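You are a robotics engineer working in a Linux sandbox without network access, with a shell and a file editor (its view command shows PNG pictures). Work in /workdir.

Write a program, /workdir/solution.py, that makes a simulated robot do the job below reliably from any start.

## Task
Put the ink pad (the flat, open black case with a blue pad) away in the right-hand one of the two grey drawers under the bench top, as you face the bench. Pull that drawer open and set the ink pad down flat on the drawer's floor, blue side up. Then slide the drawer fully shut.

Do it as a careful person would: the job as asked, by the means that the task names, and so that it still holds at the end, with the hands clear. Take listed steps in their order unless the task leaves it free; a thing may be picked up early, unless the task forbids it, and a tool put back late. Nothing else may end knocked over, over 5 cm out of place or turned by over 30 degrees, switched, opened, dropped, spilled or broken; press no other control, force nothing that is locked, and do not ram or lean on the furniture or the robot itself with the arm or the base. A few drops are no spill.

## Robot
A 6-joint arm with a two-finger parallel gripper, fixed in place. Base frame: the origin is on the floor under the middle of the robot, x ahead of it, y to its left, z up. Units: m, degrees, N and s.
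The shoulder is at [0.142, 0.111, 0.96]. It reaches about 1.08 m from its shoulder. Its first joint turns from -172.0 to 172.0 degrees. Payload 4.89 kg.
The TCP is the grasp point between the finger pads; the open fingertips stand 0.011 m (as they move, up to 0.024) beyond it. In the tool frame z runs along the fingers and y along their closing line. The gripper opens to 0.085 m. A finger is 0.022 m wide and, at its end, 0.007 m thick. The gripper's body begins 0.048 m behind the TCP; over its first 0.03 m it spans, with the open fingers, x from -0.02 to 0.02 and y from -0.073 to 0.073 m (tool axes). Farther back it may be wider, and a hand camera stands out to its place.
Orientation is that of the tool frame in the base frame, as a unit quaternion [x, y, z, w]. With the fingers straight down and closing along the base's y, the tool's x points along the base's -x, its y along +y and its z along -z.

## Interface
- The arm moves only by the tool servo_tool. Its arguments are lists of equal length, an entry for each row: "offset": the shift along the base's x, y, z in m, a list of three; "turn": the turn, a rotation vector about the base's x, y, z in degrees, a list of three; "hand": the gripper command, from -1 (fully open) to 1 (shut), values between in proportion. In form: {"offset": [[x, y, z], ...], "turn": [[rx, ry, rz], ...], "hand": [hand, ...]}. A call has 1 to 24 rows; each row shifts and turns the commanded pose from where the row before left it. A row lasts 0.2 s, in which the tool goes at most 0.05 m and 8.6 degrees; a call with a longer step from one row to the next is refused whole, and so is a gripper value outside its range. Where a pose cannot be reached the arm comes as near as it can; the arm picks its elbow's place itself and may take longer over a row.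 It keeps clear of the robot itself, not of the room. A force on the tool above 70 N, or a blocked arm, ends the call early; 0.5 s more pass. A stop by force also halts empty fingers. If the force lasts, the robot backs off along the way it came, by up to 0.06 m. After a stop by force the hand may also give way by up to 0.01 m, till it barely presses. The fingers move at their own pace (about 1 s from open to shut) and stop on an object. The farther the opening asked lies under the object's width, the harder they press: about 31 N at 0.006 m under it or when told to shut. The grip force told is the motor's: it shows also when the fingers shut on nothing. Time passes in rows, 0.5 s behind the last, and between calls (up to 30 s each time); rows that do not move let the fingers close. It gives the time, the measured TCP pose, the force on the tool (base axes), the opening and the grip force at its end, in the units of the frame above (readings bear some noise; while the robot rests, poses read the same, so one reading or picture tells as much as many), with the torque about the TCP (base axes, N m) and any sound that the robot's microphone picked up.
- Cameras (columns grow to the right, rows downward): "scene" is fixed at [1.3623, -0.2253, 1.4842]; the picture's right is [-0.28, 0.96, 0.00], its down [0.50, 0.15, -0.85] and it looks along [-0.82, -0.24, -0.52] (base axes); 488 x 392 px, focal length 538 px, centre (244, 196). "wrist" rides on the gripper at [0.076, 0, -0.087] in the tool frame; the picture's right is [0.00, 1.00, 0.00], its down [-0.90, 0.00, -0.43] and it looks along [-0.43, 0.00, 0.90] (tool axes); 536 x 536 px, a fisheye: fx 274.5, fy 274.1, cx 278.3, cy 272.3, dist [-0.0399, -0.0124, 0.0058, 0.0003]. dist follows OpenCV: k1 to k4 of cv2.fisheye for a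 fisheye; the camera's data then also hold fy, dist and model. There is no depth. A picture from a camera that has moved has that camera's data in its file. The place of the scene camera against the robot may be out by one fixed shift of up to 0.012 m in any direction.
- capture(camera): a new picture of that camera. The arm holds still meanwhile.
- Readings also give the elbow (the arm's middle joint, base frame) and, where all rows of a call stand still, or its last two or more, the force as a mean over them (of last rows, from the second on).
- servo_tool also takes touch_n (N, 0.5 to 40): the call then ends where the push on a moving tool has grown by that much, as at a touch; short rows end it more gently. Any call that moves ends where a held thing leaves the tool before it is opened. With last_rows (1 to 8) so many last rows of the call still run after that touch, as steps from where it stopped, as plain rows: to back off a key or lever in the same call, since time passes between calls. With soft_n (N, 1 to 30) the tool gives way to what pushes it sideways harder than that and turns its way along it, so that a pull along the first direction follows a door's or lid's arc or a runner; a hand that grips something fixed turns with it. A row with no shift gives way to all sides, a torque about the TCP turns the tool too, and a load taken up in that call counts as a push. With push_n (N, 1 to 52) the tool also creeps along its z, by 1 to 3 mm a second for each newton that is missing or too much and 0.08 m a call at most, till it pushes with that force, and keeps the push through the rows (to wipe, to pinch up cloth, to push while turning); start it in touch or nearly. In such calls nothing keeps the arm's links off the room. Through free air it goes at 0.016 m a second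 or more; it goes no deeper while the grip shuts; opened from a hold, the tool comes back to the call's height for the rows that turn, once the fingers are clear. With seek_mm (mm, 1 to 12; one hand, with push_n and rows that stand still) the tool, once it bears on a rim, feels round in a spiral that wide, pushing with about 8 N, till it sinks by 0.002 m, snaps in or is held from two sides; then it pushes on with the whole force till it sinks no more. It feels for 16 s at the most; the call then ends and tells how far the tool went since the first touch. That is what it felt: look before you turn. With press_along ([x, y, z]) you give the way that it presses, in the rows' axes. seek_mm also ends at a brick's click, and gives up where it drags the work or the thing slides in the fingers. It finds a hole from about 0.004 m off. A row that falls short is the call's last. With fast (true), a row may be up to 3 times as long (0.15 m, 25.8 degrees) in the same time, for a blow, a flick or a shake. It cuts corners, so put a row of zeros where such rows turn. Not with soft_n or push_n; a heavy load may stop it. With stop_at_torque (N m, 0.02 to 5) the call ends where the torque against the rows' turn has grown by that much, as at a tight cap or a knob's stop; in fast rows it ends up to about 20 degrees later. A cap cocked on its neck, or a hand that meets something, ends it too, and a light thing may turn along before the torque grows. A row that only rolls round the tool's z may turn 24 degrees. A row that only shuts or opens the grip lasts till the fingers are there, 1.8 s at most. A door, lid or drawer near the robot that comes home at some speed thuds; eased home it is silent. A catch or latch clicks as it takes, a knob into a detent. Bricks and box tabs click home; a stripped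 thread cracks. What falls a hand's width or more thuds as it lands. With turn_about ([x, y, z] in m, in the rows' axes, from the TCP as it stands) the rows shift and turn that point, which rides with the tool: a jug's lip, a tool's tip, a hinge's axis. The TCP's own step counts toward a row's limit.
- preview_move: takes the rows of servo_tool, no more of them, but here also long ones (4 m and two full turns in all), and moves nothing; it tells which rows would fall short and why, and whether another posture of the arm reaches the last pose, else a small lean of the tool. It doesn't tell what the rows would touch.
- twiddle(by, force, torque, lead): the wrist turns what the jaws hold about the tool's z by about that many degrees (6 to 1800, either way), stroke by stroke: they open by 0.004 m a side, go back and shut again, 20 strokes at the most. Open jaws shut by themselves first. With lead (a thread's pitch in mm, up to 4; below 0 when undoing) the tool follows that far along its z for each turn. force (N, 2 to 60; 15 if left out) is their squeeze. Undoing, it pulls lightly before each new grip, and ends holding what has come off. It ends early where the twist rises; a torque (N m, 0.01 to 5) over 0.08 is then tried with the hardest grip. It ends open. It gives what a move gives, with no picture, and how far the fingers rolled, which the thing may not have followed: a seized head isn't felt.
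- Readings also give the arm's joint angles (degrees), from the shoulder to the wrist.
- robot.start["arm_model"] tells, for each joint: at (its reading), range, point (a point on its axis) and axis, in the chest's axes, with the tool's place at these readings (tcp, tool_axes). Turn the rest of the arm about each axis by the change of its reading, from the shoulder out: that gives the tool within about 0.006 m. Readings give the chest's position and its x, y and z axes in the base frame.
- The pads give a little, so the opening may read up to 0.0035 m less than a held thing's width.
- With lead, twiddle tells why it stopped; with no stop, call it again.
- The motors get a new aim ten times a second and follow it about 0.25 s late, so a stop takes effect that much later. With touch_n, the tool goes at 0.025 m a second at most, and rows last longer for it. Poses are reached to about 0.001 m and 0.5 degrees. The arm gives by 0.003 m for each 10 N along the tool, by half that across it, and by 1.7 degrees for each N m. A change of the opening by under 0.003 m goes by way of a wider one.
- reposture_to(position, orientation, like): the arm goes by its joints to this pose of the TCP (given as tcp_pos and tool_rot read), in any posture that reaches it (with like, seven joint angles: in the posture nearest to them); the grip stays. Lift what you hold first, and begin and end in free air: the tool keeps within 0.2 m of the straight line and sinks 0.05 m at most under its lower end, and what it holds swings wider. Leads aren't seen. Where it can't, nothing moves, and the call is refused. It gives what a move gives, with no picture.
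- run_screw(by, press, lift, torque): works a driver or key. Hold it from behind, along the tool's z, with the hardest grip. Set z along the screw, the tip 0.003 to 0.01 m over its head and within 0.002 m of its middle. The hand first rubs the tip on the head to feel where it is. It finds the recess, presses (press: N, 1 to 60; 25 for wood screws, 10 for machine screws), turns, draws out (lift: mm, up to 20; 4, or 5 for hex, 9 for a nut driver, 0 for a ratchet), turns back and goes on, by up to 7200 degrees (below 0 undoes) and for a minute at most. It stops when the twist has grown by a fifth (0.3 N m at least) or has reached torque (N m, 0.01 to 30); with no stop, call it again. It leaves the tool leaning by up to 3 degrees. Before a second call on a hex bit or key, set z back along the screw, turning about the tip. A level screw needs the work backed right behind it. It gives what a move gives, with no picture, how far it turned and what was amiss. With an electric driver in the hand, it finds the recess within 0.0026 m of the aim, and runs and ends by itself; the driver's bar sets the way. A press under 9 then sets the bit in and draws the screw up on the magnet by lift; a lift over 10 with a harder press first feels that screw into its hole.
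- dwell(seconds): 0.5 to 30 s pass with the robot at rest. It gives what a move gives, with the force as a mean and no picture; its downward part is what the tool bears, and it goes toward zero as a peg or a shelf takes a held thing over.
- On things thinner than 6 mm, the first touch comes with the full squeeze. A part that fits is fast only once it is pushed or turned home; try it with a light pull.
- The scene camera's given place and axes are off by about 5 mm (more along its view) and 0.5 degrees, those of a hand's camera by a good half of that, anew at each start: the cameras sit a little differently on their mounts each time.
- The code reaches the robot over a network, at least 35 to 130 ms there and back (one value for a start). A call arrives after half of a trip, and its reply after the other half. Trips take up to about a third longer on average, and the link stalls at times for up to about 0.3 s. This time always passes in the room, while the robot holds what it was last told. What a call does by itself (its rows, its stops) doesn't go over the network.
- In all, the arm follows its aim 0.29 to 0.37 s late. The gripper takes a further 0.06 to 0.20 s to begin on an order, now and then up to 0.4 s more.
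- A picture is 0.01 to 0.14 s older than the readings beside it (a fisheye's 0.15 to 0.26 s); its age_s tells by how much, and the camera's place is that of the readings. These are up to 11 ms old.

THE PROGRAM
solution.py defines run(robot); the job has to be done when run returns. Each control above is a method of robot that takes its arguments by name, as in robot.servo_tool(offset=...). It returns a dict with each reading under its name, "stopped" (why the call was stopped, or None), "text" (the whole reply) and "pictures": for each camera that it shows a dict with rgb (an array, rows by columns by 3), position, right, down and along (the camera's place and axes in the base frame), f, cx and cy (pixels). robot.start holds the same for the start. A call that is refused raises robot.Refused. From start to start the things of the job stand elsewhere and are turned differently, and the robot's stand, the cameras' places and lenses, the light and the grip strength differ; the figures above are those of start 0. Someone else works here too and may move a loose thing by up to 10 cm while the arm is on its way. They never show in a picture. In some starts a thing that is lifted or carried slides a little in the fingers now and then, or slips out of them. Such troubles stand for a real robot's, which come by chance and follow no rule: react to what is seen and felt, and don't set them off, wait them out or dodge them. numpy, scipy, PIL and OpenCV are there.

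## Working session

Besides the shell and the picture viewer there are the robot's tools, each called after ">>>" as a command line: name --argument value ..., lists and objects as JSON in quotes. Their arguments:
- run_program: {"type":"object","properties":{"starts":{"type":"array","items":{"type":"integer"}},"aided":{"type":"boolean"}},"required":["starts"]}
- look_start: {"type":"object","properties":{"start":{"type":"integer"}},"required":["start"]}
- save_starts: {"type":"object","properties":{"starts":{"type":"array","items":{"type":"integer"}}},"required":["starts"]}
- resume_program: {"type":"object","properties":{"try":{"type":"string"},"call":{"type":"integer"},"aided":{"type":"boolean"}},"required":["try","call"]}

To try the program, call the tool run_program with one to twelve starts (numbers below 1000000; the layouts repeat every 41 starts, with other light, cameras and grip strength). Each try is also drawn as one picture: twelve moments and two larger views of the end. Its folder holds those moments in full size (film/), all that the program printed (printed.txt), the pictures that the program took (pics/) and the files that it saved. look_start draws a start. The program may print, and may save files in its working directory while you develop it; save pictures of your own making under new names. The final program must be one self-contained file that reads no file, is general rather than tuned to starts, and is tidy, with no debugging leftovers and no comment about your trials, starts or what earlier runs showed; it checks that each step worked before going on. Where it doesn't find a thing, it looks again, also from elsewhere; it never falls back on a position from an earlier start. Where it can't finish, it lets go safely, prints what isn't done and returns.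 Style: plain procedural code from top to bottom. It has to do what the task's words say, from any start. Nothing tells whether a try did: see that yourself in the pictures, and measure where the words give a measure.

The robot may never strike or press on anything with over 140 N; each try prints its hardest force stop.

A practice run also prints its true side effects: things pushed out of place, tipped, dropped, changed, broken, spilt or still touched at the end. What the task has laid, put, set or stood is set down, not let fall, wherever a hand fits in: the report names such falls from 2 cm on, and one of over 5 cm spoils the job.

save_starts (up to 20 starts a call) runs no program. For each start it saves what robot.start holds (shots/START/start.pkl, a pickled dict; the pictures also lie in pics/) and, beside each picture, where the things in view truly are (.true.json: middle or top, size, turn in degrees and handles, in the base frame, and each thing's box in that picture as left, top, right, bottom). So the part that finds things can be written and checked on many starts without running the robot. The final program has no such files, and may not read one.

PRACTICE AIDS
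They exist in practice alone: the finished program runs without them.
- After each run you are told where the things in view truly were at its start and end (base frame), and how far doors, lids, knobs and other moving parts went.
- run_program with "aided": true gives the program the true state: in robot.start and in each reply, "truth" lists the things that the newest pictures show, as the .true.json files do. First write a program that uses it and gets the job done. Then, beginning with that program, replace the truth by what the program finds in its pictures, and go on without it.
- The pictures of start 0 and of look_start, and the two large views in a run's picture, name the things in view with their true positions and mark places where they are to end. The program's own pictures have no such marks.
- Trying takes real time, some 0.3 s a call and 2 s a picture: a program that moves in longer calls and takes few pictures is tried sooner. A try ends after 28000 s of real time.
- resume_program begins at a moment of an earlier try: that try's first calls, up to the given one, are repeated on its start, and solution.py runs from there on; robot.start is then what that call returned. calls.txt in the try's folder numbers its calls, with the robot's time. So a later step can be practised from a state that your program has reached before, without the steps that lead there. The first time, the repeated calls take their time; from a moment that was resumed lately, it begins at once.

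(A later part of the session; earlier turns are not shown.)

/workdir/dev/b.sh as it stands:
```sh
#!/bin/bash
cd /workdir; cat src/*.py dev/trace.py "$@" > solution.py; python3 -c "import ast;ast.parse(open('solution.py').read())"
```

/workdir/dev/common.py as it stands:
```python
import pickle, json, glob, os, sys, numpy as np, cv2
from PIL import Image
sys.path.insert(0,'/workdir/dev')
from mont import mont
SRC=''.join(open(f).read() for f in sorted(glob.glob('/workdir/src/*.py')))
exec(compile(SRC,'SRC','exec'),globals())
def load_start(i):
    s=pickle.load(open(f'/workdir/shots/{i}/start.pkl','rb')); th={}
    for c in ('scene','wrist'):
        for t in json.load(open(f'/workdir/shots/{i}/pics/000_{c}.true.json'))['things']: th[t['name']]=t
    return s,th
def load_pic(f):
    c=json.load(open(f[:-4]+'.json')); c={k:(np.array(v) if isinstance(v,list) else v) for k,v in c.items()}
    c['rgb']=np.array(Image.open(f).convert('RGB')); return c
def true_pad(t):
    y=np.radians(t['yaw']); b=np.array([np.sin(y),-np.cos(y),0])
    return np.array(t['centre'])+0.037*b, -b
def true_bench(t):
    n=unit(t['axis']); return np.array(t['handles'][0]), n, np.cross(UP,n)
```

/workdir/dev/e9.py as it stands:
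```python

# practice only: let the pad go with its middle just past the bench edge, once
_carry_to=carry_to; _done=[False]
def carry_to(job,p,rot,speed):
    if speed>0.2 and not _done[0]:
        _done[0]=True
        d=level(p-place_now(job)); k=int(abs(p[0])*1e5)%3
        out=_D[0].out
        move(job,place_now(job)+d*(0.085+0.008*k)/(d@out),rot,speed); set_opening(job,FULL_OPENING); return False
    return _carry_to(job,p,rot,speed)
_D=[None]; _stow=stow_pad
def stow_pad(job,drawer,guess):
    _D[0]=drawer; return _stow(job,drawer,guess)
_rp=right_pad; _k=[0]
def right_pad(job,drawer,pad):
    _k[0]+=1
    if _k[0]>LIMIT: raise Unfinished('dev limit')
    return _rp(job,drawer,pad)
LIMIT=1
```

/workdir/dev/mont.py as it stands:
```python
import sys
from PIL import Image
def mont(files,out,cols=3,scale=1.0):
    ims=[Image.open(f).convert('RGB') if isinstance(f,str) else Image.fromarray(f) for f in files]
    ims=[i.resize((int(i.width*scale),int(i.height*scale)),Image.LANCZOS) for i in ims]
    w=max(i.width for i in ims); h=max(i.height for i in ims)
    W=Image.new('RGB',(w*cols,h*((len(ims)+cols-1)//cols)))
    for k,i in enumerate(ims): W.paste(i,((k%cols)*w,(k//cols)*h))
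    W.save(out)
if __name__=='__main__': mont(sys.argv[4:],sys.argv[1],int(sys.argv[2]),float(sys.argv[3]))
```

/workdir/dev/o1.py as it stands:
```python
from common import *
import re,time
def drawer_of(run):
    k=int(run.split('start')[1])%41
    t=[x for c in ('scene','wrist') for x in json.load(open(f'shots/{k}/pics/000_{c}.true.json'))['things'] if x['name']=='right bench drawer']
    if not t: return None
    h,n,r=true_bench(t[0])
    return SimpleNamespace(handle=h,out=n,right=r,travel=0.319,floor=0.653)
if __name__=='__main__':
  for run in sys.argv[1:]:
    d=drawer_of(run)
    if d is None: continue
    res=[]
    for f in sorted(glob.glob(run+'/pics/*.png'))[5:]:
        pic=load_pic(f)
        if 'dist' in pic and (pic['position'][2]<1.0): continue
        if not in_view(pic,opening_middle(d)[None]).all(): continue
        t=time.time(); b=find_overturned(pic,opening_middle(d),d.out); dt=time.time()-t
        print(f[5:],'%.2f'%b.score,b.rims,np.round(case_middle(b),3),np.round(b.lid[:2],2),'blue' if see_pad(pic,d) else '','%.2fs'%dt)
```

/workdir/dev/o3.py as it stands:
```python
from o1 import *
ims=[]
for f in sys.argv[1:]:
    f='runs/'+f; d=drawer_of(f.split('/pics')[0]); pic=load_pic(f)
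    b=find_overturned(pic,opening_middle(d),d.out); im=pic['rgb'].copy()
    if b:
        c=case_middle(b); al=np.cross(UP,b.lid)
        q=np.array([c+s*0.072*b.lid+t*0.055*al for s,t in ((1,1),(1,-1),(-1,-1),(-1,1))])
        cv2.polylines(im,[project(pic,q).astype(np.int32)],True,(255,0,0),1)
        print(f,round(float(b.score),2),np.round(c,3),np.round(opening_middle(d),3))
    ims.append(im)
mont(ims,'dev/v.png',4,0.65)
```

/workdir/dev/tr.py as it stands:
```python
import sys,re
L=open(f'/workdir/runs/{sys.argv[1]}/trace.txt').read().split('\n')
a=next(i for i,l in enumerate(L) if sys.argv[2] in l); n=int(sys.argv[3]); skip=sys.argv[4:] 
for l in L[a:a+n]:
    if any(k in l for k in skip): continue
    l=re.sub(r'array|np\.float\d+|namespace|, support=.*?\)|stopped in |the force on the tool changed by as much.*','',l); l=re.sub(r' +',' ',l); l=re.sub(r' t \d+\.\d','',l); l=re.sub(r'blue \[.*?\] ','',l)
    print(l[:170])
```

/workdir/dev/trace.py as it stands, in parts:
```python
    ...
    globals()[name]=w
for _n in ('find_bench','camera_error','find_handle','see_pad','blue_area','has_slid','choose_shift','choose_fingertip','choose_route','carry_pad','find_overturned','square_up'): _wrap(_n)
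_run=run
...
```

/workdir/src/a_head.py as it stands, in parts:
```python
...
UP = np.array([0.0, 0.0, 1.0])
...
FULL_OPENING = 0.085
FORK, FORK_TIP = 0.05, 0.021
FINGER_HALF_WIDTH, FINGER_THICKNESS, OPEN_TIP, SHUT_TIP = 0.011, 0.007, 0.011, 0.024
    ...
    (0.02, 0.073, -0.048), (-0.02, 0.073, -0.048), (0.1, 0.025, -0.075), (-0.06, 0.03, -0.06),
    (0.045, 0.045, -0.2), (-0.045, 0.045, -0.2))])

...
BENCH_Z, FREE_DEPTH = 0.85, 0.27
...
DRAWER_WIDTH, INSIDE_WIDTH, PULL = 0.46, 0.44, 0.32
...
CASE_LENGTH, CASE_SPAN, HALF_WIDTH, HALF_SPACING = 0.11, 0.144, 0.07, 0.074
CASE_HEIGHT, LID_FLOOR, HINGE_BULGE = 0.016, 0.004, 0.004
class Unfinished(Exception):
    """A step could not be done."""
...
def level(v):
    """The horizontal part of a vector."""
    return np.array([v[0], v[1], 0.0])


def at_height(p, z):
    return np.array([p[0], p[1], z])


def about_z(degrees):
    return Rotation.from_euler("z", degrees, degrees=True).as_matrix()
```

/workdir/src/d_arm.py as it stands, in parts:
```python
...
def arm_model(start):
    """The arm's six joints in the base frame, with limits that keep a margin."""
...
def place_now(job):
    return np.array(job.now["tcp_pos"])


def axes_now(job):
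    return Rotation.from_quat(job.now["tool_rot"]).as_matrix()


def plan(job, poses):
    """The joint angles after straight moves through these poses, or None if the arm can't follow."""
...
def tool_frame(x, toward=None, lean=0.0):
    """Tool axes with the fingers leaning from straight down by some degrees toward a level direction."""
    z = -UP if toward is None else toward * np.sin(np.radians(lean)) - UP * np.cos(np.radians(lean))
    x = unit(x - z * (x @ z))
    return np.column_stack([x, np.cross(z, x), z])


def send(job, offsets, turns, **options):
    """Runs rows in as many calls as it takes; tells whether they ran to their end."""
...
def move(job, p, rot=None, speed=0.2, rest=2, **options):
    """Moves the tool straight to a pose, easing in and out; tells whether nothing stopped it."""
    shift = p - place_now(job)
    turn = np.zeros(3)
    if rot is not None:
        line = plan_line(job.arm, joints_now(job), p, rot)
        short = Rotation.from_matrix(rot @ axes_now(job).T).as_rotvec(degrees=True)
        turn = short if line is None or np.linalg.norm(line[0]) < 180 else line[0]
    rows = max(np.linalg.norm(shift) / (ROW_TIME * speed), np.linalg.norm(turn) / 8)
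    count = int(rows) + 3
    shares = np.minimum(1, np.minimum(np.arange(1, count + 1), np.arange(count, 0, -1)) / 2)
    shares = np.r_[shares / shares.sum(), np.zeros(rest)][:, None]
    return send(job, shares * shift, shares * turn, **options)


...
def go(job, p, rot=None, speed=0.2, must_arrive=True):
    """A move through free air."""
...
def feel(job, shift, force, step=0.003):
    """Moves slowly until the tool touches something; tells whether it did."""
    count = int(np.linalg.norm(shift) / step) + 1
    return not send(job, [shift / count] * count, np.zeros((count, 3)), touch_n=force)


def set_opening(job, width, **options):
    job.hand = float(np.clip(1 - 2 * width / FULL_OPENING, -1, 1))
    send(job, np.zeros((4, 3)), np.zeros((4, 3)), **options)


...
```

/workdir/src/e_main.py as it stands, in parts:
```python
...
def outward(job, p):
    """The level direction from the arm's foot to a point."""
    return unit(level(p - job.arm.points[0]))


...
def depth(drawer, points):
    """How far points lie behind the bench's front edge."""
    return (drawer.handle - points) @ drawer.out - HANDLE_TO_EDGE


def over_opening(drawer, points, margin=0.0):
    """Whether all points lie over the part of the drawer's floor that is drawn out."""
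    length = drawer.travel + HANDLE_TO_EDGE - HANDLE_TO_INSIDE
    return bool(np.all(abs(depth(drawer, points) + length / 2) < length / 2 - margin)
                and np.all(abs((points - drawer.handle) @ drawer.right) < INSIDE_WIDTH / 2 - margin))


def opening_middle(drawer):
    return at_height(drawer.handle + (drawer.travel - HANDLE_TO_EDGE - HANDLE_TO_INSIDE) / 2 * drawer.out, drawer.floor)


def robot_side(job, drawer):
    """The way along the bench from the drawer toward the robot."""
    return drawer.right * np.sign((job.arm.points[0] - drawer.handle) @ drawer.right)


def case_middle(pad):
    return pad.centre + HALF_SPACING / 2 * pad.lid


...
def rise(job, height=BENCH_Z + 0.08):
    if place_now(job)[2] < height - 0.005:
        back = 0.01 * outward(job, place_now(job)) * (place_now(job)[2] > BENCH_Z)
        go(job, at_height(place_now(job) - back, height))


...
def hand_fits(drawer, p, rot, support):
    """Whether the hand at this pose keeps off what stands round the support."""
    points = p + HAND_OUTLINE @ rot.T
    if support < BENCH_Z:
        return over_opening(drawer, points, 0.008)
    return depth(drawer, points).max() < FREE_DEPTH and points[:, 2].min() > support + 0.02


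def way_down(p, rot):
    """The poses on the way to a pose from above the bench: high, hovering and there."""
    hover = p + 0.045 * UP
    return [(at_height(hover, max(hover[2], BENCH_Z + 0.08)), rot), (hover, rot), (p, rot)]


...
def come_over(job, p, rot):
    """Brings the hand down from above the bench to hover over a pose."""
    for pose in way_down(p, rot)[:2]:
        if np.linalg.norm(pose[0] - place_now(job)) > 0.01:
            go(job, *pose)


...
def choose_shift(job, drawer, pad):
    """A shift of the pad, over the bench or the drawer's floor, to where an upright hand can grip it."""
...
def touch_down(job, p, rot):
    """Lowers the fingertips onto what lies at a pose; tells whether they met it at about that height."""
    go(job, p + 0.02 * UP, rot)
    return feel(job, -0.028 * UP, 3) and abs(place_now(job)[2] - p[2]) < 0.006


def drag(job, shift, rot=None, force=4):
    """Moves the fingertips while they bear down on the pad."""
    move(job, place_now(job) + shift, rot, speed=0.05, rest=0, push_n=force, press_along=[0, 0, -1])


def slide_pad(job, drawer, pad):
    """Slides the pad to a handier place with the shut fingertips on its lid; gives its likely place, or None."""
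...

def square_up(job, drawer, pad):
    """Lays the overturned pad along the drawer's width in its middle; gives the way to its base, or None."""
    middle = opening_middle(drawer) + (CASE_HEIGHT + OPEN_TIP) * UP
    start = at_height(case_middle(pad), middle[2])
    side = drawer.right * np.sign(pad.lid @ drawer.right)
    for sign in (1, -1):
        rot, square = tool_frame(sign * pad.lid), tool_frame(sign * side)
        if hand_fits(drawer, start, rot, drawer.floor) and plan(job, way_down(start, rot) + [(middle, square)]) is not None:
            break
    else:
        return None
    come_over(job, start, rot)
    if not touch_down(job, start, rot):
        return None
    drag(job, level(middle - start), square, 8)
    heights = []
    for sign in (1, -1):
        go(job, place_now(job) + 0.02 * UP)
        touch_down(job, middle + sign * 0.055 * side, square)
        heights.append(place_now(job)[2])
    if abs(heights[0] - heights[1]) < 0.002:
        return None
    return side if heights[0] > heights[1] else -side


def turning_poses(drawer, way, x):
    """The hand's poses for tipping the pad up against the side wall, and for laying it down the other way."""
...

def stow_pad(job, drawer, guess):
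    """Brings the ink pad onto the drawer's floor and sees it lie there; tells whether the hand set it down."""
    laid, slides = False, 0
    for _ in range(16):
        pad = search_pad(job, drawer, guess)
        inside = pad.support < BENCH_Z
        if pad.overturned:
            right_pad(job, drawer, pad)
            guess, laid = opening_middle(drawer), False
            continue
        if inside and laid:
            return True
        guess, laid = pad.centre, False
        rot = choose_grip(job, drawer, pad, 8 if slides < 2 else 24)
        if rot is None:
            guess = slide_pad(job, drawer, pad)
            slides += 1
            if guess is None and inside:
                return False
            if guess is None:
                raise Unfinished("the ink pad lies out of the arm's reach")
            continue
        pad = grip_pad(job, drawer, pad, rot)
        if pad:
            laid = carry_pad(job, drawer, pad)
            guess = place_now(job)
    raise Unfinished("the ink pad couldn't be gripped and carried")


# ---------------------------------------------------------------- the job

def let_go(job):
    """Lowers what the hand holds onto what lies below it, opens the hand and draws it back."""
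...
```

>>> run_program --starts '[105,108,120]' --aided true

```text
start 105: the program ran to its end; ended at 172 s after 87 calls; force stops 0; side effects: none; picture: runs/024_start105/film.png
truly, at the start (base frame, m): right bench drawer middle [1.049, -0.185, 0.691], slid to 0.0 (shut 0.0, open 0.38); ink pad middle [0.943, -0.229, 0.858], turned 179.0 degrees
truly, at the end (base frame, m): right bench drawer middle [0.823, 0.042, 0.691], slid to 0.3197 (shut 0.0, open 0.38); ink pad middle [0.758, -0.027, 0.661], turned -45.0 degrees; right bench drawer inside top [0.886, -0.021, 0.653], turned -135.0 degrees
truly, parts that move: right bench drawer slides from 0 (shut) to 380 (open) mm: 0 at the start, 0 to 319.7 on the way, 319.7 at the end
The ink pad lies blue side down in the drawer.
Not done: set the ink pad down in it, shut the drawer (the arm can't reach a place that it needs).

start 108: the program ran to its end; ended at 138 s after 71 calls; force stops 0; side effects: ink pad tipped; ink pad was dropped, not set down; picture: runs/024_start108/film.png
truly, at the start (base frame, m): right bench drawer middle [0.611, -0.772, 0.691], slid to 0.0 (shut 0.0, open 0.38); ink pad middle [0.574, -0.672, 0.858], turned -110.0 degrees
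truly, at the end (base frame, m): right bench drawer middle [0.611, -0.454, 0.691], slid to 0.3183 (shut 0.0, open 0.38); ink pad middle [0.613, -0.455, 0.661], turned 91.0 degrees; right bench drawer inside top [0.612, -0.543, 0.653], turned 180.0 degrees
truly, parts that move: right bench drawer slides from 0 (shut) to 380 (open) mm: 0 at the start, 0 to 318.3 on the way, 318.3 at the end
The ink pad lies blue side down in the drawer.
Not done: set the ink pad down in it, shut the drawer (dev limit).

start 120: the program ran to its end; ended at 271 s after 140 calls; force stops 0; side effects: none; picture: runs/024_start120/film.png
truly, at the start (base frame, m): right bench drawer middle [0.943, -0.22, 0.691], slid to 0.0 (shut 0.0, open 0.38); ink pad middle [0.849, -0.268, 0.858], turned -52.0 degrees
truly, at the end (base frame, m): right bench drawer middle [0.943, -0.22, 0.691], slid to 0.0 (shut 0.0, open 0.38)
truly, parts that move: right bench drawer slides from 0 (shut) to 380 (open) mm: 0 at the start, 0 to 319.2 on the way, 0 at the end
The ink pad slid in the fingers and is set down for a new grip.
The ink pad lies blue side down in the drawer.
The ink pad lies in the right-hand drawer, and the drawer is shut.
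```

```bash
cd /workdir && python3 dev/tr.py 024_start105 "= square_up" 30 "go<rise" "go<look_at" "see_pad None"; echo;  python3 dev/tr.py 024_start120 "= square_up" 22 "go<rise" "go<look_at" "see_pad None"; echo; python3 dev/tr.py 024_start108 "drag<square_up" 12 "go<rise" "go<look_at" "see_pad None"; python3 dev/mont.py dev/v.png 4 0.65 $(ls runs/024_start105/pics/*wrist.png | tail -3) $(ls runs/024_start105/film/* | tail -5 | head -5)
```

```text
 = square_up [ 0.7071 0.7071 -0. ] (0.10s)
64 set_opening<turn_over [0.7813, 0.003, 0.9297] F [-0.3, 0.1, -0.1] w 0.0501 J [-10, 34, 76, 110, 89, 124] 
65 go<come_over [0.7674, -0.0109, 0.9298] F [-0.2, 0.0, 0.2] w 0.0501 J [-22, 27, 99, 142, 57, 27] 
66 go<come_over [0.7663, -0.0106, 0.7341] F [0.4, -0.3, -0.1] w 0.0501 J [-22, 47, 103, 165, 57, 26] 
67 go<touch_down [0.7669, -0.0107, 0.7076] F [0.2, -0.1, -0.4] w 0.0501 J [-22, 50, 102, 168, 58, 27] 
68 feel<touch_down [0.7676, -0.0121, 0.6875] F [-0.4, -0.1, -0.2] w 0.0501 J [-22, 53, 101, 169, 58, 26] row 9: 
69 turn_over<right_pad [0.7665, -0.0121, 0.6884] F [-0.9, 0.1, -0.1] w 0.0501 J [-22, 53, 101, 169, 58, 26] 
70 feel<turn_over [0.8486, 0.0697, 0.6886] F [0.0, -0.3, 0.0] w 0.0501 J [-13, 59, 86, 166, 61, 37] 
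71 feel<turn_over [0.8865, 0.107, 0.6883] F [-1.2, -1.4, -0.6] w 0.0501 J [-9, 62, 78, 162, 62, 40] row 12: 
72 turn_over<right_pad [0.9426, 0.1636, 0.7862] F [-0.2, 0.2, -0.9] w 0.0501 J [-2, 61, 55, 130, 75, 45] 
73 turn_over<right_pad PIC wrist TRUE c [0.954, 0.167, 0.72] lid [0.71 0.71] tilt 119
74 set_opening<turn_over [0.943, 0.1639, 0.7876] F [-0.2, 0.1, 1.4] w 0.0081 J [-2, 61, 55, 130, 75, 45] 
75 turn_over<right_pad PIC wrist TRUE c [0.959, 0.173, 0.724] lid [0.71 0.71] tilt 109
76 <genexpr><turn_over [0.905, 0.1275, 0.8164] F [-0.5, -1.0, -0.9] w 0.0081 J [-2, 55, 57, 120, 82, 42] 
77 <genexpr><turn_over [0.8343, 0.0559, 0.8175] F [0.6, -0.4, -0.5] w 0.0081 J [-3, 52, 60, 105, 97, 41] 
78 <genexpr><turn_over [0.7781, 0.0009, 0.7787] F [-1.0, 0.7, -1.3] w 0.0081 J [0, 65, 44, 74, 120, 54] 
79 feel<turn_over [0.7779, -0.0001, 0.7502] F [-0.3, -0.4, -0.5] w 0.0083 J [0, 67, 44, 76, 120, 53] row 12: 
80 turn_over<right_pad PIC wrist TRUE c [0.746, -0.04, 0.709] lid [0.71 0.71] tilt 42
81 set_opening<turn_over [0.7781, -0.0001, 0.75] F [0.0, 0.1, -0.3] w 0.05 J [0, 67, 44, 76, 120, 53] 
82 feel<turn_over [0.8202, 0.0428, 0.6956] F [0.2, 0.2, 0.2] w 0.05 J [1, 83, 18, 65, 118, 56] 
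83 go<turn_over [0.8298, 0.053, 0.7105] F [-0.5, -0.1, -0.2] w 0.05 J [2, 90, 1, 55, 118, 57] {'out of reach, approached as far as the arm can': 'row 3 (row 3: joint 3 at
84 go<turn_over [0.8304, 0.0555, 0.7134] F [0.2, -0.4, -0.2] w 0.05 J [2, 90, 1, 55, 118, 57] {'out of reach, approached as far as the arm can': 'row 2 (row 2: joint 3 at
85 go<turn_over [0.8311, 0.0565, 0.7168] F [-0.2, -0.1, 0.3] w 0.05 J [2, 90, 1, 55, 118, 57] {'out of reach, approached as far as the arm can': 'row 2 (row 2: joint 3 at
86 set_opening<let_go [0.8315, 0.0564, 0.7168] F [-0.2, 0.1, 0.2] w 0.0849 J [2, 90, 1, 55, 118, 57] 
87 feel<let_go [0.8324, 0.0584, 0.72] F [-0.6, 0.3, 0.0] w 0.0849 J [3, 90, 1, 55, 118, 57] {'out of reach, approached as far as the arm can': 'row 2 (row 2: joint 3 at i


 = square_up [-0.7071 -0.7071 0. ] (0.12s)
88 set_opening<turn_over [0.6761, -0.0319, 0.9291] F [-0.1, -0.0, -0.1] w 0.05 J [-15, 21, 96, 118, 90, 119] 
89 go<come_over [0.7688, 0.061, 0.9316] F [0.2, 0.4, 0.4] w 0.05 J [1, 51, 45, 69, 113, 52] 
90 go<come_over [0.7677, 0.061, 0.7353] F [0.1, -0.4, -0.1] w 0.05 J [1, 61, 56, 90, 113, 52] 
91 go<touch_down [0.7687, 0.0605, 0.7114] F [0.6, 0.2, -0.1] w 0.05 J [1, 63, 55, 92, 113, 52] 
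92 feel<touch_down [0.7686, 0.0606, 0.6875] F [-0.3, -0.2, -0.4] w 0.05 J [1, 65, 55, 94, 112, 52] row 10: 
93 turn_over<right_pad [0.7684, 0.0608, 0.6884] F [-0.6, -0.6, -0.1] w 0.05 J [1, 65, 55, 94, 113, 52] 
94 feel<turn_over [0.6875, -0.021, 0.6884] F [0.5, 0.4, 0.0] w 0.05 J [-4, 55, 79, 110, 115, 46] 
95 feel<turn_over [0.6515, -0.0563, 0.689] F [0.6, 0.6, -0.7] w 0.05 J [-7, 51, 88, 116, 117, 43] row 12: 
96 turn_over<right_pad [0.5948, -0.1129, 0.7862] F [0.2, 0.5, -1.9] w 0.05 J [-18, 31, 107, 129, 107, 28] 
97 turn_over<right_pad PIC wrist TRUE c [0.593, -0.125, 0.72] lid [-0.71 -0.71] tilt 119
98 set_opening<turn_over [0.5948, -0.113, 0.7871] F [-0.3, -0.3, 2.0] w 0.0079 J [-18, 31, 106, 128, 108, 28] 
99 turn_over<right_pad PIC wrist TRUE c [0.588, -0.131, 0.724] lid [-0.71 -0.71] tilt 109
100 <genexpr><turn_over [0.6298, -0.0771, 0.8192] F [-0.4, -0.4, -0.4] w 0.0079 J [-17, 28, 104, 128, 98, 28] 
101 <genexpr><turn_over [0.7006, -0.0066, 0.8205] F [0.3, 0.5, 0.1] w 0.0079 J [-16, 30, 103, 139, 81, 29] 
102 <genexpr><turn_over [0.7567, 0.0492, 0.781] F [0.0, 0.5, -0.3] w 0.0079 J [-20, 44, 109, 176, 50, 32] 
103 feel<turn_over [0.7567, 0.0499, 0.7508] F [-0.1, -0.6, -0.5] w 0.0079 J [-20, 48, 108, 179, 50, 32] row 13: 
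104 turn_over<right_pad PIC wrist TRUE c [0.797, 0.08, 0.709] lid [-0.71 -0.71] tilt 43
105 set_opening<turn_over [0.7568, 0.05, 0.7504] F [-0.0, 0.1, -0.4] w 0.0506 J [-20, 48, 108, 179, 50, 32] 
106 feel<turn_over [0.7139, 0.0076, 0.6959] F [-0.2, -0.1, 0.2] w 0.0506 J [-26, 52, 113, 183, 48, 25] 
107 go<turn_over [0.6945, -0.0125, 0.7237] F [-0.1, -0.1, -0.0] w 0.0506 J [-29, 47, 117, 179, 47, 21] 

57 drag<square_up [0.6144, -0.4485, 0.6795] F [1.0, -0.7, 5.9] w 0.0856 J [-49, 53, 85, 138, 89, 130] 
58 go<square_up [0.6142, -0.448, 0.696] F [0.1, 0.1, -0.3] w 0.085 J [-49, 51, 85, 137, 89, 130] 
59 go<touch_down [0.6669, -0.4514, 0.7001] F [0.8, 0.2, -0.0] w 0.085 J [-46, 55, 76, 131, 89, 133] 
60 feel<touch_down [0.6654, -0.4528, 0.6757] F [0.3, 0.2, 0.3] w 0.085 J [-47, 57, 75, 133, 89, 132] row 10: 
61 go<square_up [0.6661, -0.4512, 0.6957] F [-0.0, 0.2, 0.0] w 0.085 J [-46, 55, 76, 132, 89, 133] 
62 go<touch_down [0.5563, -0.4489, 0.7021] F [-0.1, 0.1, 0.2] w 0.085 J [-53, 47, 94, 141, 90, 126] 
63 feel<touch_down [0.556, -0.4506, 0.6797] F [-0.5, -0.2, 0.1] w 0.085 J [-53, 49, 93, 143, 90, 126] row 10: 
 = square_up [-1. -0.0003 0. ] (0.13s)
66 look_at<search_pad PIC wrist TRUE c [0.613, -0.455, 0.661] lid [-1. -0.02] tilt 180
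```

View /workdir/dev/v.png

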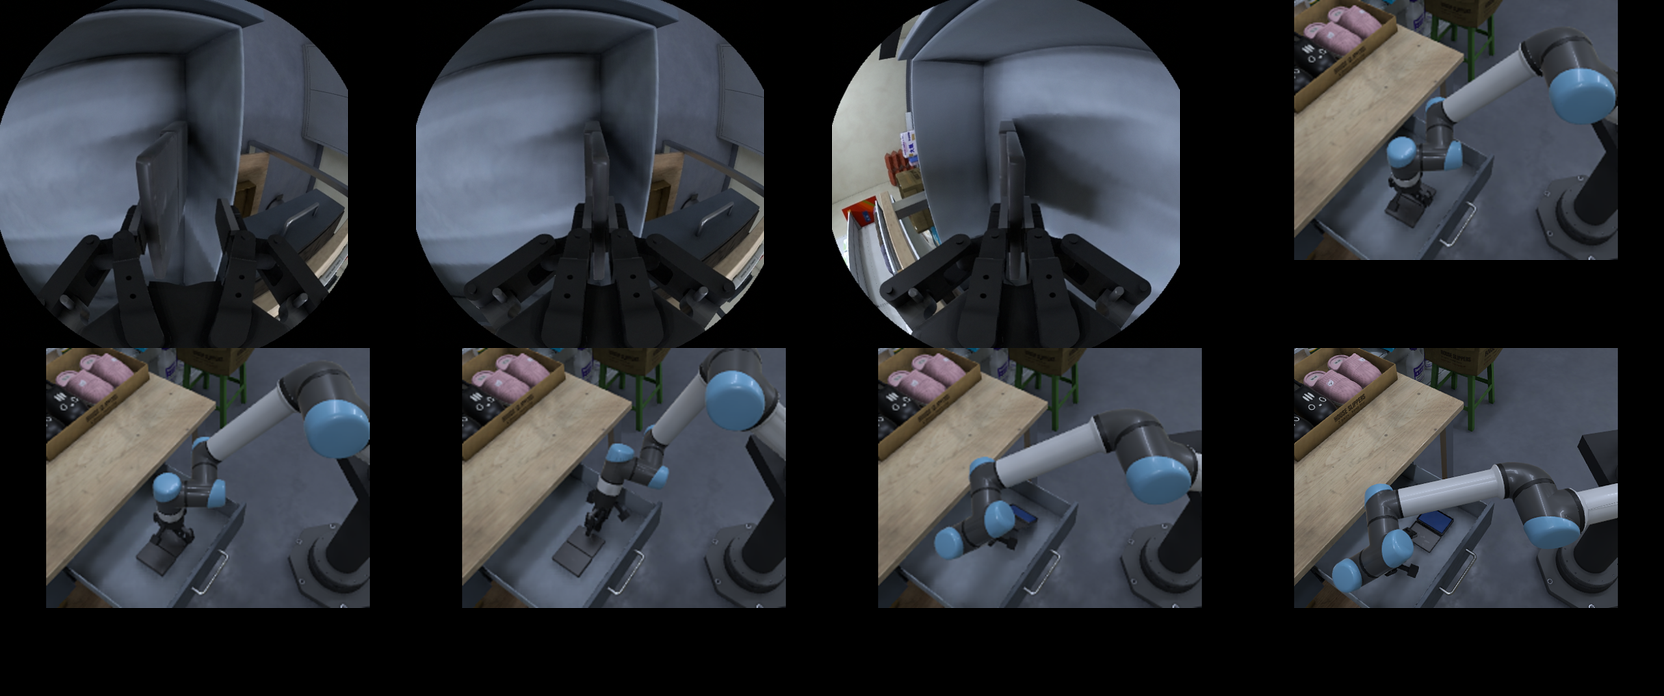

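```bash
cd /workdir && cat > dev/k2.py <<'EOF'
from common import *
def setup(k):
    s,th=load_start(k)
    t=th.get('right bench drawer')
    if t is None: return None
    h,n,r=true_bench(t)
    d=SimpleNamespace(handle=h,out=n,right=r,travel=0.319,floor=0.653)
    job=SimpleNamespace(arm=arm_model(s),now=dict(s))
    spot=opening_middle(d); way=outward(job,spot); reach=min((spot-job.arm.points[0])@way-0.1,0.86)
    q=plan(job,[(at_height(job.arm.points[0]+reach*way,1.0),tool_frame(-way,way,10))])
    j=np.array(s['joint angles']); j[job.arm.real]=q; job.now['joint angles']=j
    return job,d
if __name__=='__main__':
  seen={}
  for k in range(41):
    r=setup(k)
    if r is None: print(k,'no drawer'); continue
    job,d=r; side=robot_side(job,d)
    key=tuple(np.round(np.r_[d.handle[:2],d.out[:2]],2))
    if key in seen: seen[key].append(k); continue
    seen[key]=[k]; row=[]
    for name,way in (('far',-side),('near',side)):
        cells=[]
        for x in (d.out,-d.out):
            start,arc,across=turning_poses(d,way,x)
            ok=plan(job,way_down(*start)+arc[::4]) is not None
            lay=''
            corner=opening_middle(d)+0.22*way
            for lean in (45,35,25):
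                rot=tool_frame(x,way,-lean); L=np.radians(lean)
                p=corner-(0.38-0.14*np.sin(L))*way+0.14*np.cos(L)*UP
                if ok and plan(job,way_down(*start)+arc[::4]+across[:2]+[(p,rot),(p+0.06*way-0.05*UP,rot),(p+0.06*way+0.1*UP,rot)]) is not None: lay=str(lean); break
            cells.append(('H' if ok else '-')+(lay or '--'))
        row.append(name+' '+' '.join(cells))
    print(k,np.round(opening_middle(d)[:2],2),np.round(d.out[:2],1),' | '.join(row))
  print(job.arm.low,job.arm.high)
EOF
python3 dev/k2.py
```

```text
0 [ 0.61 -0.55] [0. 1.] far H35 H35 | near --- ---
1 [ 0.66 -0.5 ] [0. 1.] far H35 H35 | near --- ---
3 [0.82 0.11] [-0.7  0.7] far H35 H35 | near --- ---
4 [ 0.61 -0.5 ] [0. 1.] far H45 H45 | near --- ---
5 [0.86 0.08] [-0.7  0.7] far H25 H25 | near --- ---
7 [0.82 0.04] [-0.7  0.7] far H35 H35 | near --- ---
8 [0.75 0.04] [-0.7  0.7] far H45 H45 | near H45 H45
11 [ 0.56 -0.5 ] [0. 1.] far H45 H45 | near H45 H45
12 [0.72 0.08] [-0.7  0.7] far H45 H45 | near H45 H45
13 [ 0.56 -0.45] [0. 1.] far H45 H45 | near H45 H45
26 [ 0.61 -0.45] [0. 1.] far H45 H45 | near --- ---
33 [ 0.3  -0.59] [-1.  0.] far H45 H45 | near H45 H45
34 [ 0.79 -0.13] [-0.7  0.7] far H45 --- | near H45 H45
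36 [0.79 0.08] [-0.7  0.7] far H45 H45 | near --- ---
37 [ 0.66 -0.55] [0. 1.] far H25 H25 | near --- ---
38 [0.72 0.01] [-0.7  0.7] far H45 H45 | near H45 H45
[-166.  -91.   14.  -62. -166. -171.] [166. 108. 160. 269. 166. 171.]
```

```bash
cd /workdir && python3 - <<'EOF'
s=open('src/e_main.py').read()
a=s.index('def square_up'); b=s.index('def stow_pad')
s=s[:a]+s[b:]
new='''# ---------------------------------------------------------------- an ink pad that has fallen blue side down

def upright_over(job, drawer, pad, lid):
    """The open fingertips' place on the overturned pad's hinge, and their axes before and after it is turned."""
    start = at_height(case_middle(pad), drawer.floor + CASE_HEIGHT + OPEN_TIP)
    for sign in (1, -1):
        rot, turned = tool_frame(sign * pad.lid), tool_frame(sign * lid)
        if plan(job, way_down(start, rot) + [(start, turned)]) is not None:
            return start, rot, turned
    raise Unfinished("the overturned ink pad lies out of the arm's reach")


def twist_pad(job, drawer, pad, lid):
    """Turns the overturned pad on the floor to a new heading, and brings it to the drawer's middle."""
    start, rot, turned = upright_over(job, drawer, pad, lid)
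    come_over(job, start, rot)
    if touch_down(job, start, rot):
        drag(job, choose_shift(job, drawer, pad), turned, 8)


def lid_lies_toward(job, drawer, pad, way):
    """Whether the overturned pad's end on this side is its lid, which dips under a touch."""
    middle, rot, _ = upright_over(job, drawer, pad, pad.lid)
    come_over(job, middle, rot)
    heights = []
    for sign in (1, -1):
        touch_down(job, middle + sign * 0.055 * way, rot)
        heights.append(place_now(job)[2])
        go(job, place_now(job) + 0.02 * UP)
    return heights[0] < heights[1]


def turning_poses(drawer, way, x):
    """The hand's poses before the lid, along the arc that tips the pad up at the wall, and on to laying it down."""
    middle = opening_middle(drawer)

    def lower_tip_at(along, height, lean):
        rot = tool_frame(x, way, lean)
        return middle + along * way + height * UP - rot @ [0, -np.sign(rot[:, 1] @ way) * FORK / 2, FORK_TIP], rot

    start = lower_tip_at(-CASE_SPAN / 2 - 0.015, 0.004, 35)
    arc = []
    for share in np.linspace(0, 1, 13):
        angle, radius = np.radians(2 + 55 * share), CASE_SPAN - 0.003 - 0.015 * share ** 1.5
        arc.append(lower_tip_at(INSIDE_WIDTH / 2 - radius * np.cos(angle), radius * np.sin(angle), 35 - 15 * share ** 2))
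    across = [(middle + along * way + height * UP, tool_frame(sign * x, way, lean)) for along, height, sign, lean in (
        (0.12, 0.165, 1, 10), (0.03, 0.165, 1, 0), (0.03, 0.165, -1, 0), (0.0, 0.135, -1, 40))]
    return start, arc, across


def tip_up(job, way, start, arc):
    """Pushes the pad to the wall with a finger under its lid, tips it up there and pinches the lid; tells if it did."""
    come_over(job, *start)
    if not touch_down(job, *start):
        return False
    move(job, place_now(job) + 0.001 * UP, rest=0)
    if not feel(job, level(arc[0][0] - start[0]) + 0.015 * way, 4, step=0.005):
        return False
    turns = [Rotation.from_matrix(b @ a.T).as_rotvec(degrees=True) for (_, a), (_, b) in zip(arc, arc[1:])]
    if not send(job, np.diff([p for p, _ in arc], axis=0), turns, touch_n=20):
        return False
    set_opening(job, 0)
    return job.now["width"] > 0.003


def turn_over(job, drawer, way):
    """Stands the overturned pad up by its lid, turns it about and lays it down blue side up."""
    for x in (drawer.out, -drawer.out):
        start, arc, across = turning_poses(drawer, way, x)
        if plan(job, way_down(*start) + arc[::4] + across) is not None:
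            break
    else:
        raise Unfinished("the arm can't reach to turn the ink pad over")
    set_opening(job, FORK)
    if tip_up(job, way, start, arc) and all(move(job, p, rot, 0.1, rest=0) for p, rot in across):
        feel(job, -0.05 * UP, 2)
        set_opening(job, FORK)
        feel(job, -0.055 * way - 0.065 * UP, 3, step=0.005)
    set_opening(job, FORK)
    go(job, place_now(job) + 0.03 * UP - 0.02 * way, speed=0.1)
    rise(job)
    set_opening(job, FULL_OPENING)


def right_pad(job, drawer, pad):
    """The next step toward getting the overturned pad blue side up: centring, squaring, turning over."""
    side = robot_side(job, drawer)
    square = side * np.sign(pad.lid @ side)
    off_centre = np.linalg.norm(choose_shift(job, drawer, pad))
    if off_centre > 0.025:
        if slide_pad(job, drawer, pad) is None:
            raise Unfinished("the overturned ink pad lies out of the hand's reach")
    elif off_centre > 0.012 or pad.lid @ square < 0.99:
        twist_pad(job, drawer, pad, square)
    elif lid_lies_toward(job, drawer, pad, side):
        print("The ink pad lies blue side down in the drawer and is turned over.")
        turn_over(job, drawer, -side)
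    else:
        twist_pad(job, drawer, pad, -square)


'''
a=s.index('def stow_pad'); b=s.index('# ---------------------------------------------------------------- the job')
stow=s[a:b]
s=s[:a]+new+'# ---------------------------------------------------------------- the job\n\n'+stow+s[b:].split('\n',2)[2]
s=s.replace("for _ in range(16):","for _ in range(24):")
s=s.replace('''        return over_opening(drawer, points, 0.008)
''','''        return over_opening(drawer, points[points[:, 2] < BENCH_Z - 0.02], 0.008) and depth(drawer, points).max() < -0.008
''')
open('src/e_main.py','w').write(s)
s=open('src/a_head.py').read()
s=s.replace("    (0.045, 0.045, -0.2), (-0.045, 0.045, -0.2))])","    (0.045, 0.045, -0.14), (-0.045, 0.045, -0.14), (0.045, 0.045, -0.2), (-0.045, 0.045, -0.2))])")
open('src/a_head.py','w').write(s)
s=open('src/d_arm.py').read()
old=s[s.index("        short = Rotation.from_matrix(rot @ axes_now(job).T)"):s.index("    rows = max(np.linalg.norm(shift)")]
s=s.replace(old,'''        turn = Rotation.from_matrix(rot @ axes_now(job).T).as_rotvec(degrees=True)
        if line is not None and np.linalg.norm(line[0] - turn) > 180:
            turn *= 1 - 360 / np.linalg.norm(turn)
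''')
open('src/d_arm.py','w').write(s)
s=open('dev/trace.py').read()
s=s.replace("'square_up'","'lid_lies_toward','tip_up'")
open('dev/trace.py','w').write(s)
s=open('dev/e9.py').read().replace("LIMIT=1","LIMIT=8"); open('dev/e9.py','w').write(s)
EOF
python3 - <<'EOF'
import sys; sys.path.insert(0,'/workdir/dev')
from k2 import *
for k in (0,1,3,4,5,7,8,11,12,13,26,33,34,36,37,38):
    job,d=setup(k); side=robot_side(job,d); r=''
    for x in (d.out,-d.out):
        start,arc,across=turning_poses(d,-side,x)
        r+=str(int(plan(job,way_down(*start)+arc[::4]+across) is not None))
    n=0;bad=0;slide_bad=0;tot=0
    for a in range(0,180,30):
        lid=about_z(a)@d.out
        pad=SimpleNamespace(centre=opening_middle(d)-0.037*lid,lid=lid,support=0.653,overturned=True)
        for g in (side,-side):
            try: upright_over(job,d,pad,g)
            except Unfinished: bad+=1
    print(k,r,bad,end=' | ')
EOF
cat > dev/sum2.py <<'EOF'
import sys,glob,re,os
for d in sorted(glob.glob(f'/workdir/runs/{sys.argv[1]}_*'),key=lambda s:int(s.split('start')[1])):
    ev=[]; true=''
    for l in open(d+'/trace.txt'):
        if 'TRUE' in l: true=re.sub(r'blue \[.*?\] ','',l.split('TRUE')[1]).strip()
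        if '= find_overturned' in l: ev.append('\n   '+true+(' None' if 'None' in l else ' s'+re.search(r'score=np.float\d+\((\d\.\d\d)',l).group(1)))
        if 'drag<slide_pad' in l: ev.append('slide')
        if 'drag<twist_pad' in l: ev.append('twist')
        for k in ('lid_lies_toward','tip_up','carry_pad'):
            if '= '+k in l: ev.append(k[:5]+':'+l.split()[2][0])
        if 'choose_fingertip None' in l: ev.append('notip')
        if 'out of reach' in l: ev.append('REACH@'+l.split()[0])
        if 'left the tool' in l: ev.append('LEFT@'+l.split()[0])
        if 'heard' in l: ev.append('thud@'+l.split()[0])
    print(os.path.basename(d),' '.join(ev),'|',true)
EOF
dev/b.sh dev/e9.py
```

```text
0 11 0 | 1 11 0 | 3 11 0 | 4 11 0 | 5 11 0 | 7 11 0 | 8 11 0 | 11 11 0 | 12 11 0 | 13 11 0 | 26 11 0 | 33 11 0 | 34 10 0 | 36 11 0 | 37 11 0 | 38 11 0 | 
```

>>> run_program --starts '[102,105,108,119,109,115]' --aided true

```text
start 102: the program ran to its end; ended at 131 s after 74 calls; force stops 0; side effects: ink pad tipped; ink pad was dropped, not set down; ink pad was let fall 15 cm into its place; picture: runs/025_start102/film.png
truly, at the start (base frame, m): right bench drawer middle [0.561, -0.823, 0.691], slid to 0.0 (shut 0.0, open 0.38); ink pad middle [0.488, -0.797, 0.858], turned -118.0 degrees
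truly, at the end (base frame, m): right bench drawer middle [0.561, -0.503, 0.691], slid to 0.3194 (shut 0.0, open 0.38); ink pad middle [0.601, -0.637, 0.708], turned -114.0 degrees; right bench drawer inside top [0.561, -0.592, 0.653], turned 180.0 degrees
truly, parts that move: right bench drawer slides from 0 (shut) to 380 (open) mm: 0 at the start, 0 to 319.4 on the way, 319.4 at the end
Not done: set the ink pad down in it, shut the drawer (the ink pad wasn't seen lying on the bench or in the drawer).

start 105: the program ran to its end; ended at 262 s after 125 calls; force stops 0; side effects: none; picture: runs/025_start105/film.png
truly, at the start (base frame, m): right bench drawer middle [1.049, -0.185, 0.691], slid to 0.0 (shut 0.0, open 0.38); ink pad middle [0.943, -0.229, 0.858], turned 179.0 degrees
truly, at the end (base frame, m): right bench drawer middle [1.049, -0.185, 0.691], slid to 0.0 (shut 0.0, open 0.38)
truly, parts that move: right bench drawer slides from 0 (shut) to 380 (open) mm: 0 at the start, 0 to 318.7 on the way, 0 at the end
The ink pad lies blue side down in the drawer and is turned over.
The ink pad lies in the right-hand drawer, and the drawer is shut.

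start 108: the program ran to its end; ended at 339 s after 163 calls; force stops 0; side effects: none; picture: runs/025_start108/film.png
truly, at the start (base frame, m): right bench drawer middle [0.611, -0.772, 0.691], slid to 0.0 (shut 0.0, open 0.38); ink pad middle [0.574, -0.672, 0.858], turned -110.0 degrees
truly, at the end (base frame, m): right bench drawer middle [0.611, -0.772, 0.691], slid to -0.0 (shut 0.0, open 0.38)
truly, parts that move: right bench drawer slides from 0 (shut) to 380 (open) mm: 0 at the start, 0 to 317.5 on the way, -0 at the end
The ink pad slipped out of the fingers.
The ink pad lies blue side down in the drawer and is turned over.
The ink pad lies in the right-hand drawer, and the drawer is shut.

start 119: the program ran to its end; ended at 327 s after 154 calls; force stops 0; side effects: none; picture: runs/025_start119/film.png
truly, at the start (base frame, m): right bench drawer middle [0.661, -0.872, 0.691], slid to 0.0 (shut 0.0, open 0.38); ink pad middle [0.48, -0.816, 0.858], turned 151.0 degrees
truly, at the end (base frame, m): right bench drawer middle [0.661, -0.872, 0.691], slid to 0.0 (shut 0.0, open 0.38)
truly, parts that move: right bench drawer slides from 0 (shut) to 380 (open) mm: 0 at the start, 0 to 318.9 on the way, 0 at the end
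The ink pad slid in the fingers and is set down for a new grip.
The ink pad lies blue side down in the drawer and is turned over.
The ink pad lies in the right-hand drawer, and the drawer is shut.

start 109: the program ran to its end; ended at 323 s after 154 calls; force stops 0; side effects: none; picture: runs/025_start109/film.png
truly, at the start (base frame, m): right bench drawer middle [1.085, -0.149, 0.691], slid to 0.0 (shut 0.0, open 0.38); ink pad middle [1.025, -0.182, 0.858], turned 136.0 degrees
truly, at the end (base frame, m): right bench drawer middle [1.085, -0.149, 0.691], slid to -0.0 (shut 0.0, open 0.38)
truly, parts that move: right bench drawer slides from 0 (shut) to 380 (open) mm: 0 at the start, 0 to 319.4 on the way, -0 at the end
The ink pad lies blue side down in the drawer and is turned over.
The ink pad lies in the right-hand drawer, and the drawer is shut.

start 115: the program ran to its end; ended at 416 s after 206 calls; force stops 0; side effects: ink pad tipped; ink pad was dropped, not set down; picture: runs/025_start115/film.png
truly, at the start (base frame, m): right bench drawer middle [0.622, -0.589, 0.691], slid to 0.0 (shut 0.0, open 0.38); ink pad middle [0.567, -0.618, 0.858], turned -145.0 degrees
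truly, at the end (base frame, m): right bench drawer middle [0.305, -0.589, 0.691], slid to 0.317 (shut 0.0, open 0.38); ink pad middle [0.299, -0.585, 0.661], turned 176.0 degrees; right bench drawer inside top [0.394, -0.589, 0.653], turned -90.0 degrees
truly, parts that move: right bench drawer slides from 0 (shut) to 380 (open) mm: 0 at the start, 0 to 319.2 on the way, 317 at the end
The ink pad lies blue side down in the drawer and is turned over.
The ink pad lies blue side down in the drawer and is turned over.
The ink pad lies blue side down in the drawer and is turned over.
The ink pad lies blue side down in the drawer and is turned over.
The ink pad lies blue side down in the drawer and is turned over.
Not done: set the ink pad down in it, shut the drawer (dev limit).
```

```bash
cd /workdir && python3 dev/sum2.py 025
```

```text
025_start102 slide thud@51 carry:F 
   c [0.601, -0.637, 0.708] lid [ 0.91 -0.41] tilt 90 None 
   c [0.601, -0.637, 0.708] lid [ 0.91 -0.41] tilt 90 None 
   c [0.601, -0.637, 0.708] lid [ 0.91 -0.41] tilt 90 None 
   c [0.601, -0.637, 0.708] lid [ 0.91 -0.41] tilt 90 None | c [0.601, -0.637, 0.708] lid [ 0.91 -0.41] tilt 90
025_start105 carry:F 
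   c [0.798, -0.096, 0.661] lid [0.48 0.87] tilt 180 s0.80 slide 
   c [0.828, 0.039, 0.661] lid [0.48 0.87] tilt 180 s0.97 twist 
   c [0.828, 0.042, 0.661] lid [0.68 0.73] tilt 180 s0.97 lid_l:T tip_u:T carry:T | c [0.855, 0.044, 0.661] lid [-0.71 -0.71] tilt 0
025_start108 LEFT@35 carry:F carry:F 
   c [0.618, -0.507, 0.661] lid [-0.99  0.12] tilt 180 s0.97 slide 
   c [0.614, -0.457, 0.661] lid [-0.99  0.14] tilt 180 s0.91 lid_l:F twist 
   c [0.609, -0.444, 0.661] lid [1. 0.] tilt 180 s0.86 twist 
   c [0.612, -0.455, 0.661] lid [ 1.   -0.03] tilt 180 s0.89 lid_l:T tip_u:T carry:T | c [0.637, -0.471, 0.661] lid [-1.  0.] tilt 0
025_start109 slide slide thud@62 carry:F 
   c [0.834, -0.073, 0.661] lid [0.24 0.97] tilt 180 s0.85 slide 
   c [0.862, 0.077, 0.661] lid [0.26 0.97] tilt 180 s0.92 twist 
   c [0.864, 0.078, 0.661] lid [0.68 0.73] tilt 180 s0.93 lid_l:T tip_u:T carry:T | c [0.888, 0.081, 0.661] lid [-0.71 -0.71] tilt 0
025_start115 thud@43 carry:F 
   c [0.393, -0.665, 0.661] lid [-0.1   0.99] tilt 180 s0.66 slide 
   c [0.309, -0.593, 0.661] lid [-0.1   0.99] tilt 180 s0.35 twist 
   c [0.303, -0.593, 0.661] lid [0.02 1.  ] tilt 180 s0.37 lid_l:F twist twist 
   c [0.297, -0.583, 0.661] lid [-0.07 -1.  ] tilt 180 s0.39 lid_l:T tip_u:F 
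   c [0.297, -0.583, 0.661] lid [-0.07 -1.  ] tilt 180 s0.37 lid_l:T tip_u:F 
   c [0.298, -0.583, 0.661] lid [-0.07 -1.  ] tilt 180 s0.37 lid_l:T tip_u:F 
   c [0.298, -0.584, 0.661] lid [-0.07 -1.  ] tilt 180 s0.37 lid_l:T tip_u:F 
   c [0.299, -0.585, 0.661] lid [-0.07 -1.  ] tilt 180 s0.39 lid_l:T tip_u:F 
   c [0.299, -0.585, 0.661] lid [-0.07 -1.  ] tilt 180 s0.40 | c [0.299, -0.585, 0.661] lid [-0.07 -1.  ] tilt 180
025_start119 carry:F thud@54 carry:F 
   c [0.568, -0.646, 0.661] lid [-1.    0.03] tilt 180 s0.87 slide 
   c [0.663, -0.56, 0.661] lid [-1.    0.05] tilt 180 s0.93 lid_l:F twist twist 
   c [0.657, -0.554, 0.661] lid [1.   0.05] tilt 180 s0.96 lid_l:T tip_u:T carry:T | c [0.715, -0.574, 0.661] lid [-1.  0.] tilt 0
```

```bash
cd /workdir && python3 dev/tr.py 025_start115 "= lid_lies_toward True" 8 "go<rise" "go<look_at" "see_pad None"; grep -E "= find_overturned|= find_handle|= camera_error" runs/025_start115/trace.txt | cut -c1-130 | sed -n '1,2p;6,7p'; grep -h "feel<touch_down" runs/025_start115/trace.txt | cut -c1-70 | sed -n 3,9p;  python3 dev/o3.py 025_start115/pics/$(ls runs/025_start115/pics | grep wrist.png | tail -1) 025_start115/pics/$(ls runs/025_start115/pics | grep scene.png | tail -1) 025_start102/pics/$(ls runs/025_start102/pics | grep wrist.png | tail -1) 025_start102/pics/$(ls runs/025_start102/pics | grep scene.png | tail -1)
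```

```text
 = lid_lies_toward True (0.08s)
103 set_opening<turn_over [0.2954, -0.6334, 0.6999] F [0.0, -0.1, 0.0] w 0.0504 J [-81, 47, 93, 141, 90, -168] 
104 go<come_over [0.3008, -0.5064, 0.9301] F [-0.4, 0.4, 0.2] w 0.0504 J [-74, 11, 129, 175, 98, -77] 
105 go<come_over [0.3005, -0.5105, 0.7338] F [-0.0, -0.0, -0.3] w 0.0504 J [-74, 44, 129, 207, 99, -77] 
106 go<touch_down [0.3004, -0.5086, 0.7104] F [-0.1, 0.2, 0.1] w 0.0504 J [-74, 48, 128, 210, 99, -77] 
107 feel<touch_down [0.3023, -0.5054, 0.7138] F [-0.4, 0.0, 0.2] w 0.0504 J [-74, 47, 129, 211, 99, -77] row 7: the arm was blocked (forearm on something {'the forearm le
 = tip_up False (0.05s)
108 set_opening<turn_over [0.3023, -0.5053, 0.7137] F [0.0, -0.1, 0.1] w 0.0504 J [-74, 47, 129, 211, 99, -77] {'hardest press of base, trunk or arm so far': '71 N', 'sto
   = camera_error [0.0005 0.0023 0.0005] (0.21s)
   = find_handle [ 0.4232 -0.5877 0.7311] (0.62s)
   = find_overturned namespace(centre=array([ 0.297 , -0.5413, 0.6701]), lid=array([-0.053 , -0.9986, 0. ]), support=np.float64(0.
   = find_overturned namespace(centre=array([ 0.297 , -0.5413, 0.6701]), lid=array([-0.053 , -0.9986, 0. ]), support=np.float64(0.
78 feel<touch_down t 136.4 [0.3003, -0.5317, 0.6799] F [0.2, -0.8, 1.4
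81 feel<touch_down t 143.0 [0.3012, -0.6432, 0.6761] F [0.3, -0.6, 1.6
86 feel<touch_down t 154.6 [0.2994, -0.5875, 0.6798] F [-0.3, -0.1, 1.
98 feel<touch_down t 185.1 [0.2944, -0.524, 0.6751] F [0.6, -1.0, 1.7]
101 feel<touch_down t 191.4 [0.2954, -0.6335, 0.6799] F [0.2, -0.1, -1
107 feel<touch_down t 205.9 [0.3023, -0.5054, 0.7138] F [-0.4, 0.0, 0.
120 feel<touch_down t 233.2 [0.2944, -0.5225, 0.6751] F [0.6, 0.9, 0.2
runs/025_start115/pics/240_wrist.png 0.4 [ 0.295 -0.58   0.669] [ 0.3   -0.589  0.653]
runs/025_start115/pics/238_scene.png 0.73 [ 0.294 -0.567  0.669] [ 0.3   -0.589  0.653]
runs/025_start102/pics/090_wrist.png 0.31 [ 0.719 -0.635  0.669] [ 0.562 -0.5    0.653]
runs/025_start102/pics/088_scene.png 0.46 [ 0.395 -0.337  0.669] [ 0.562 -0.5    0.653]
```

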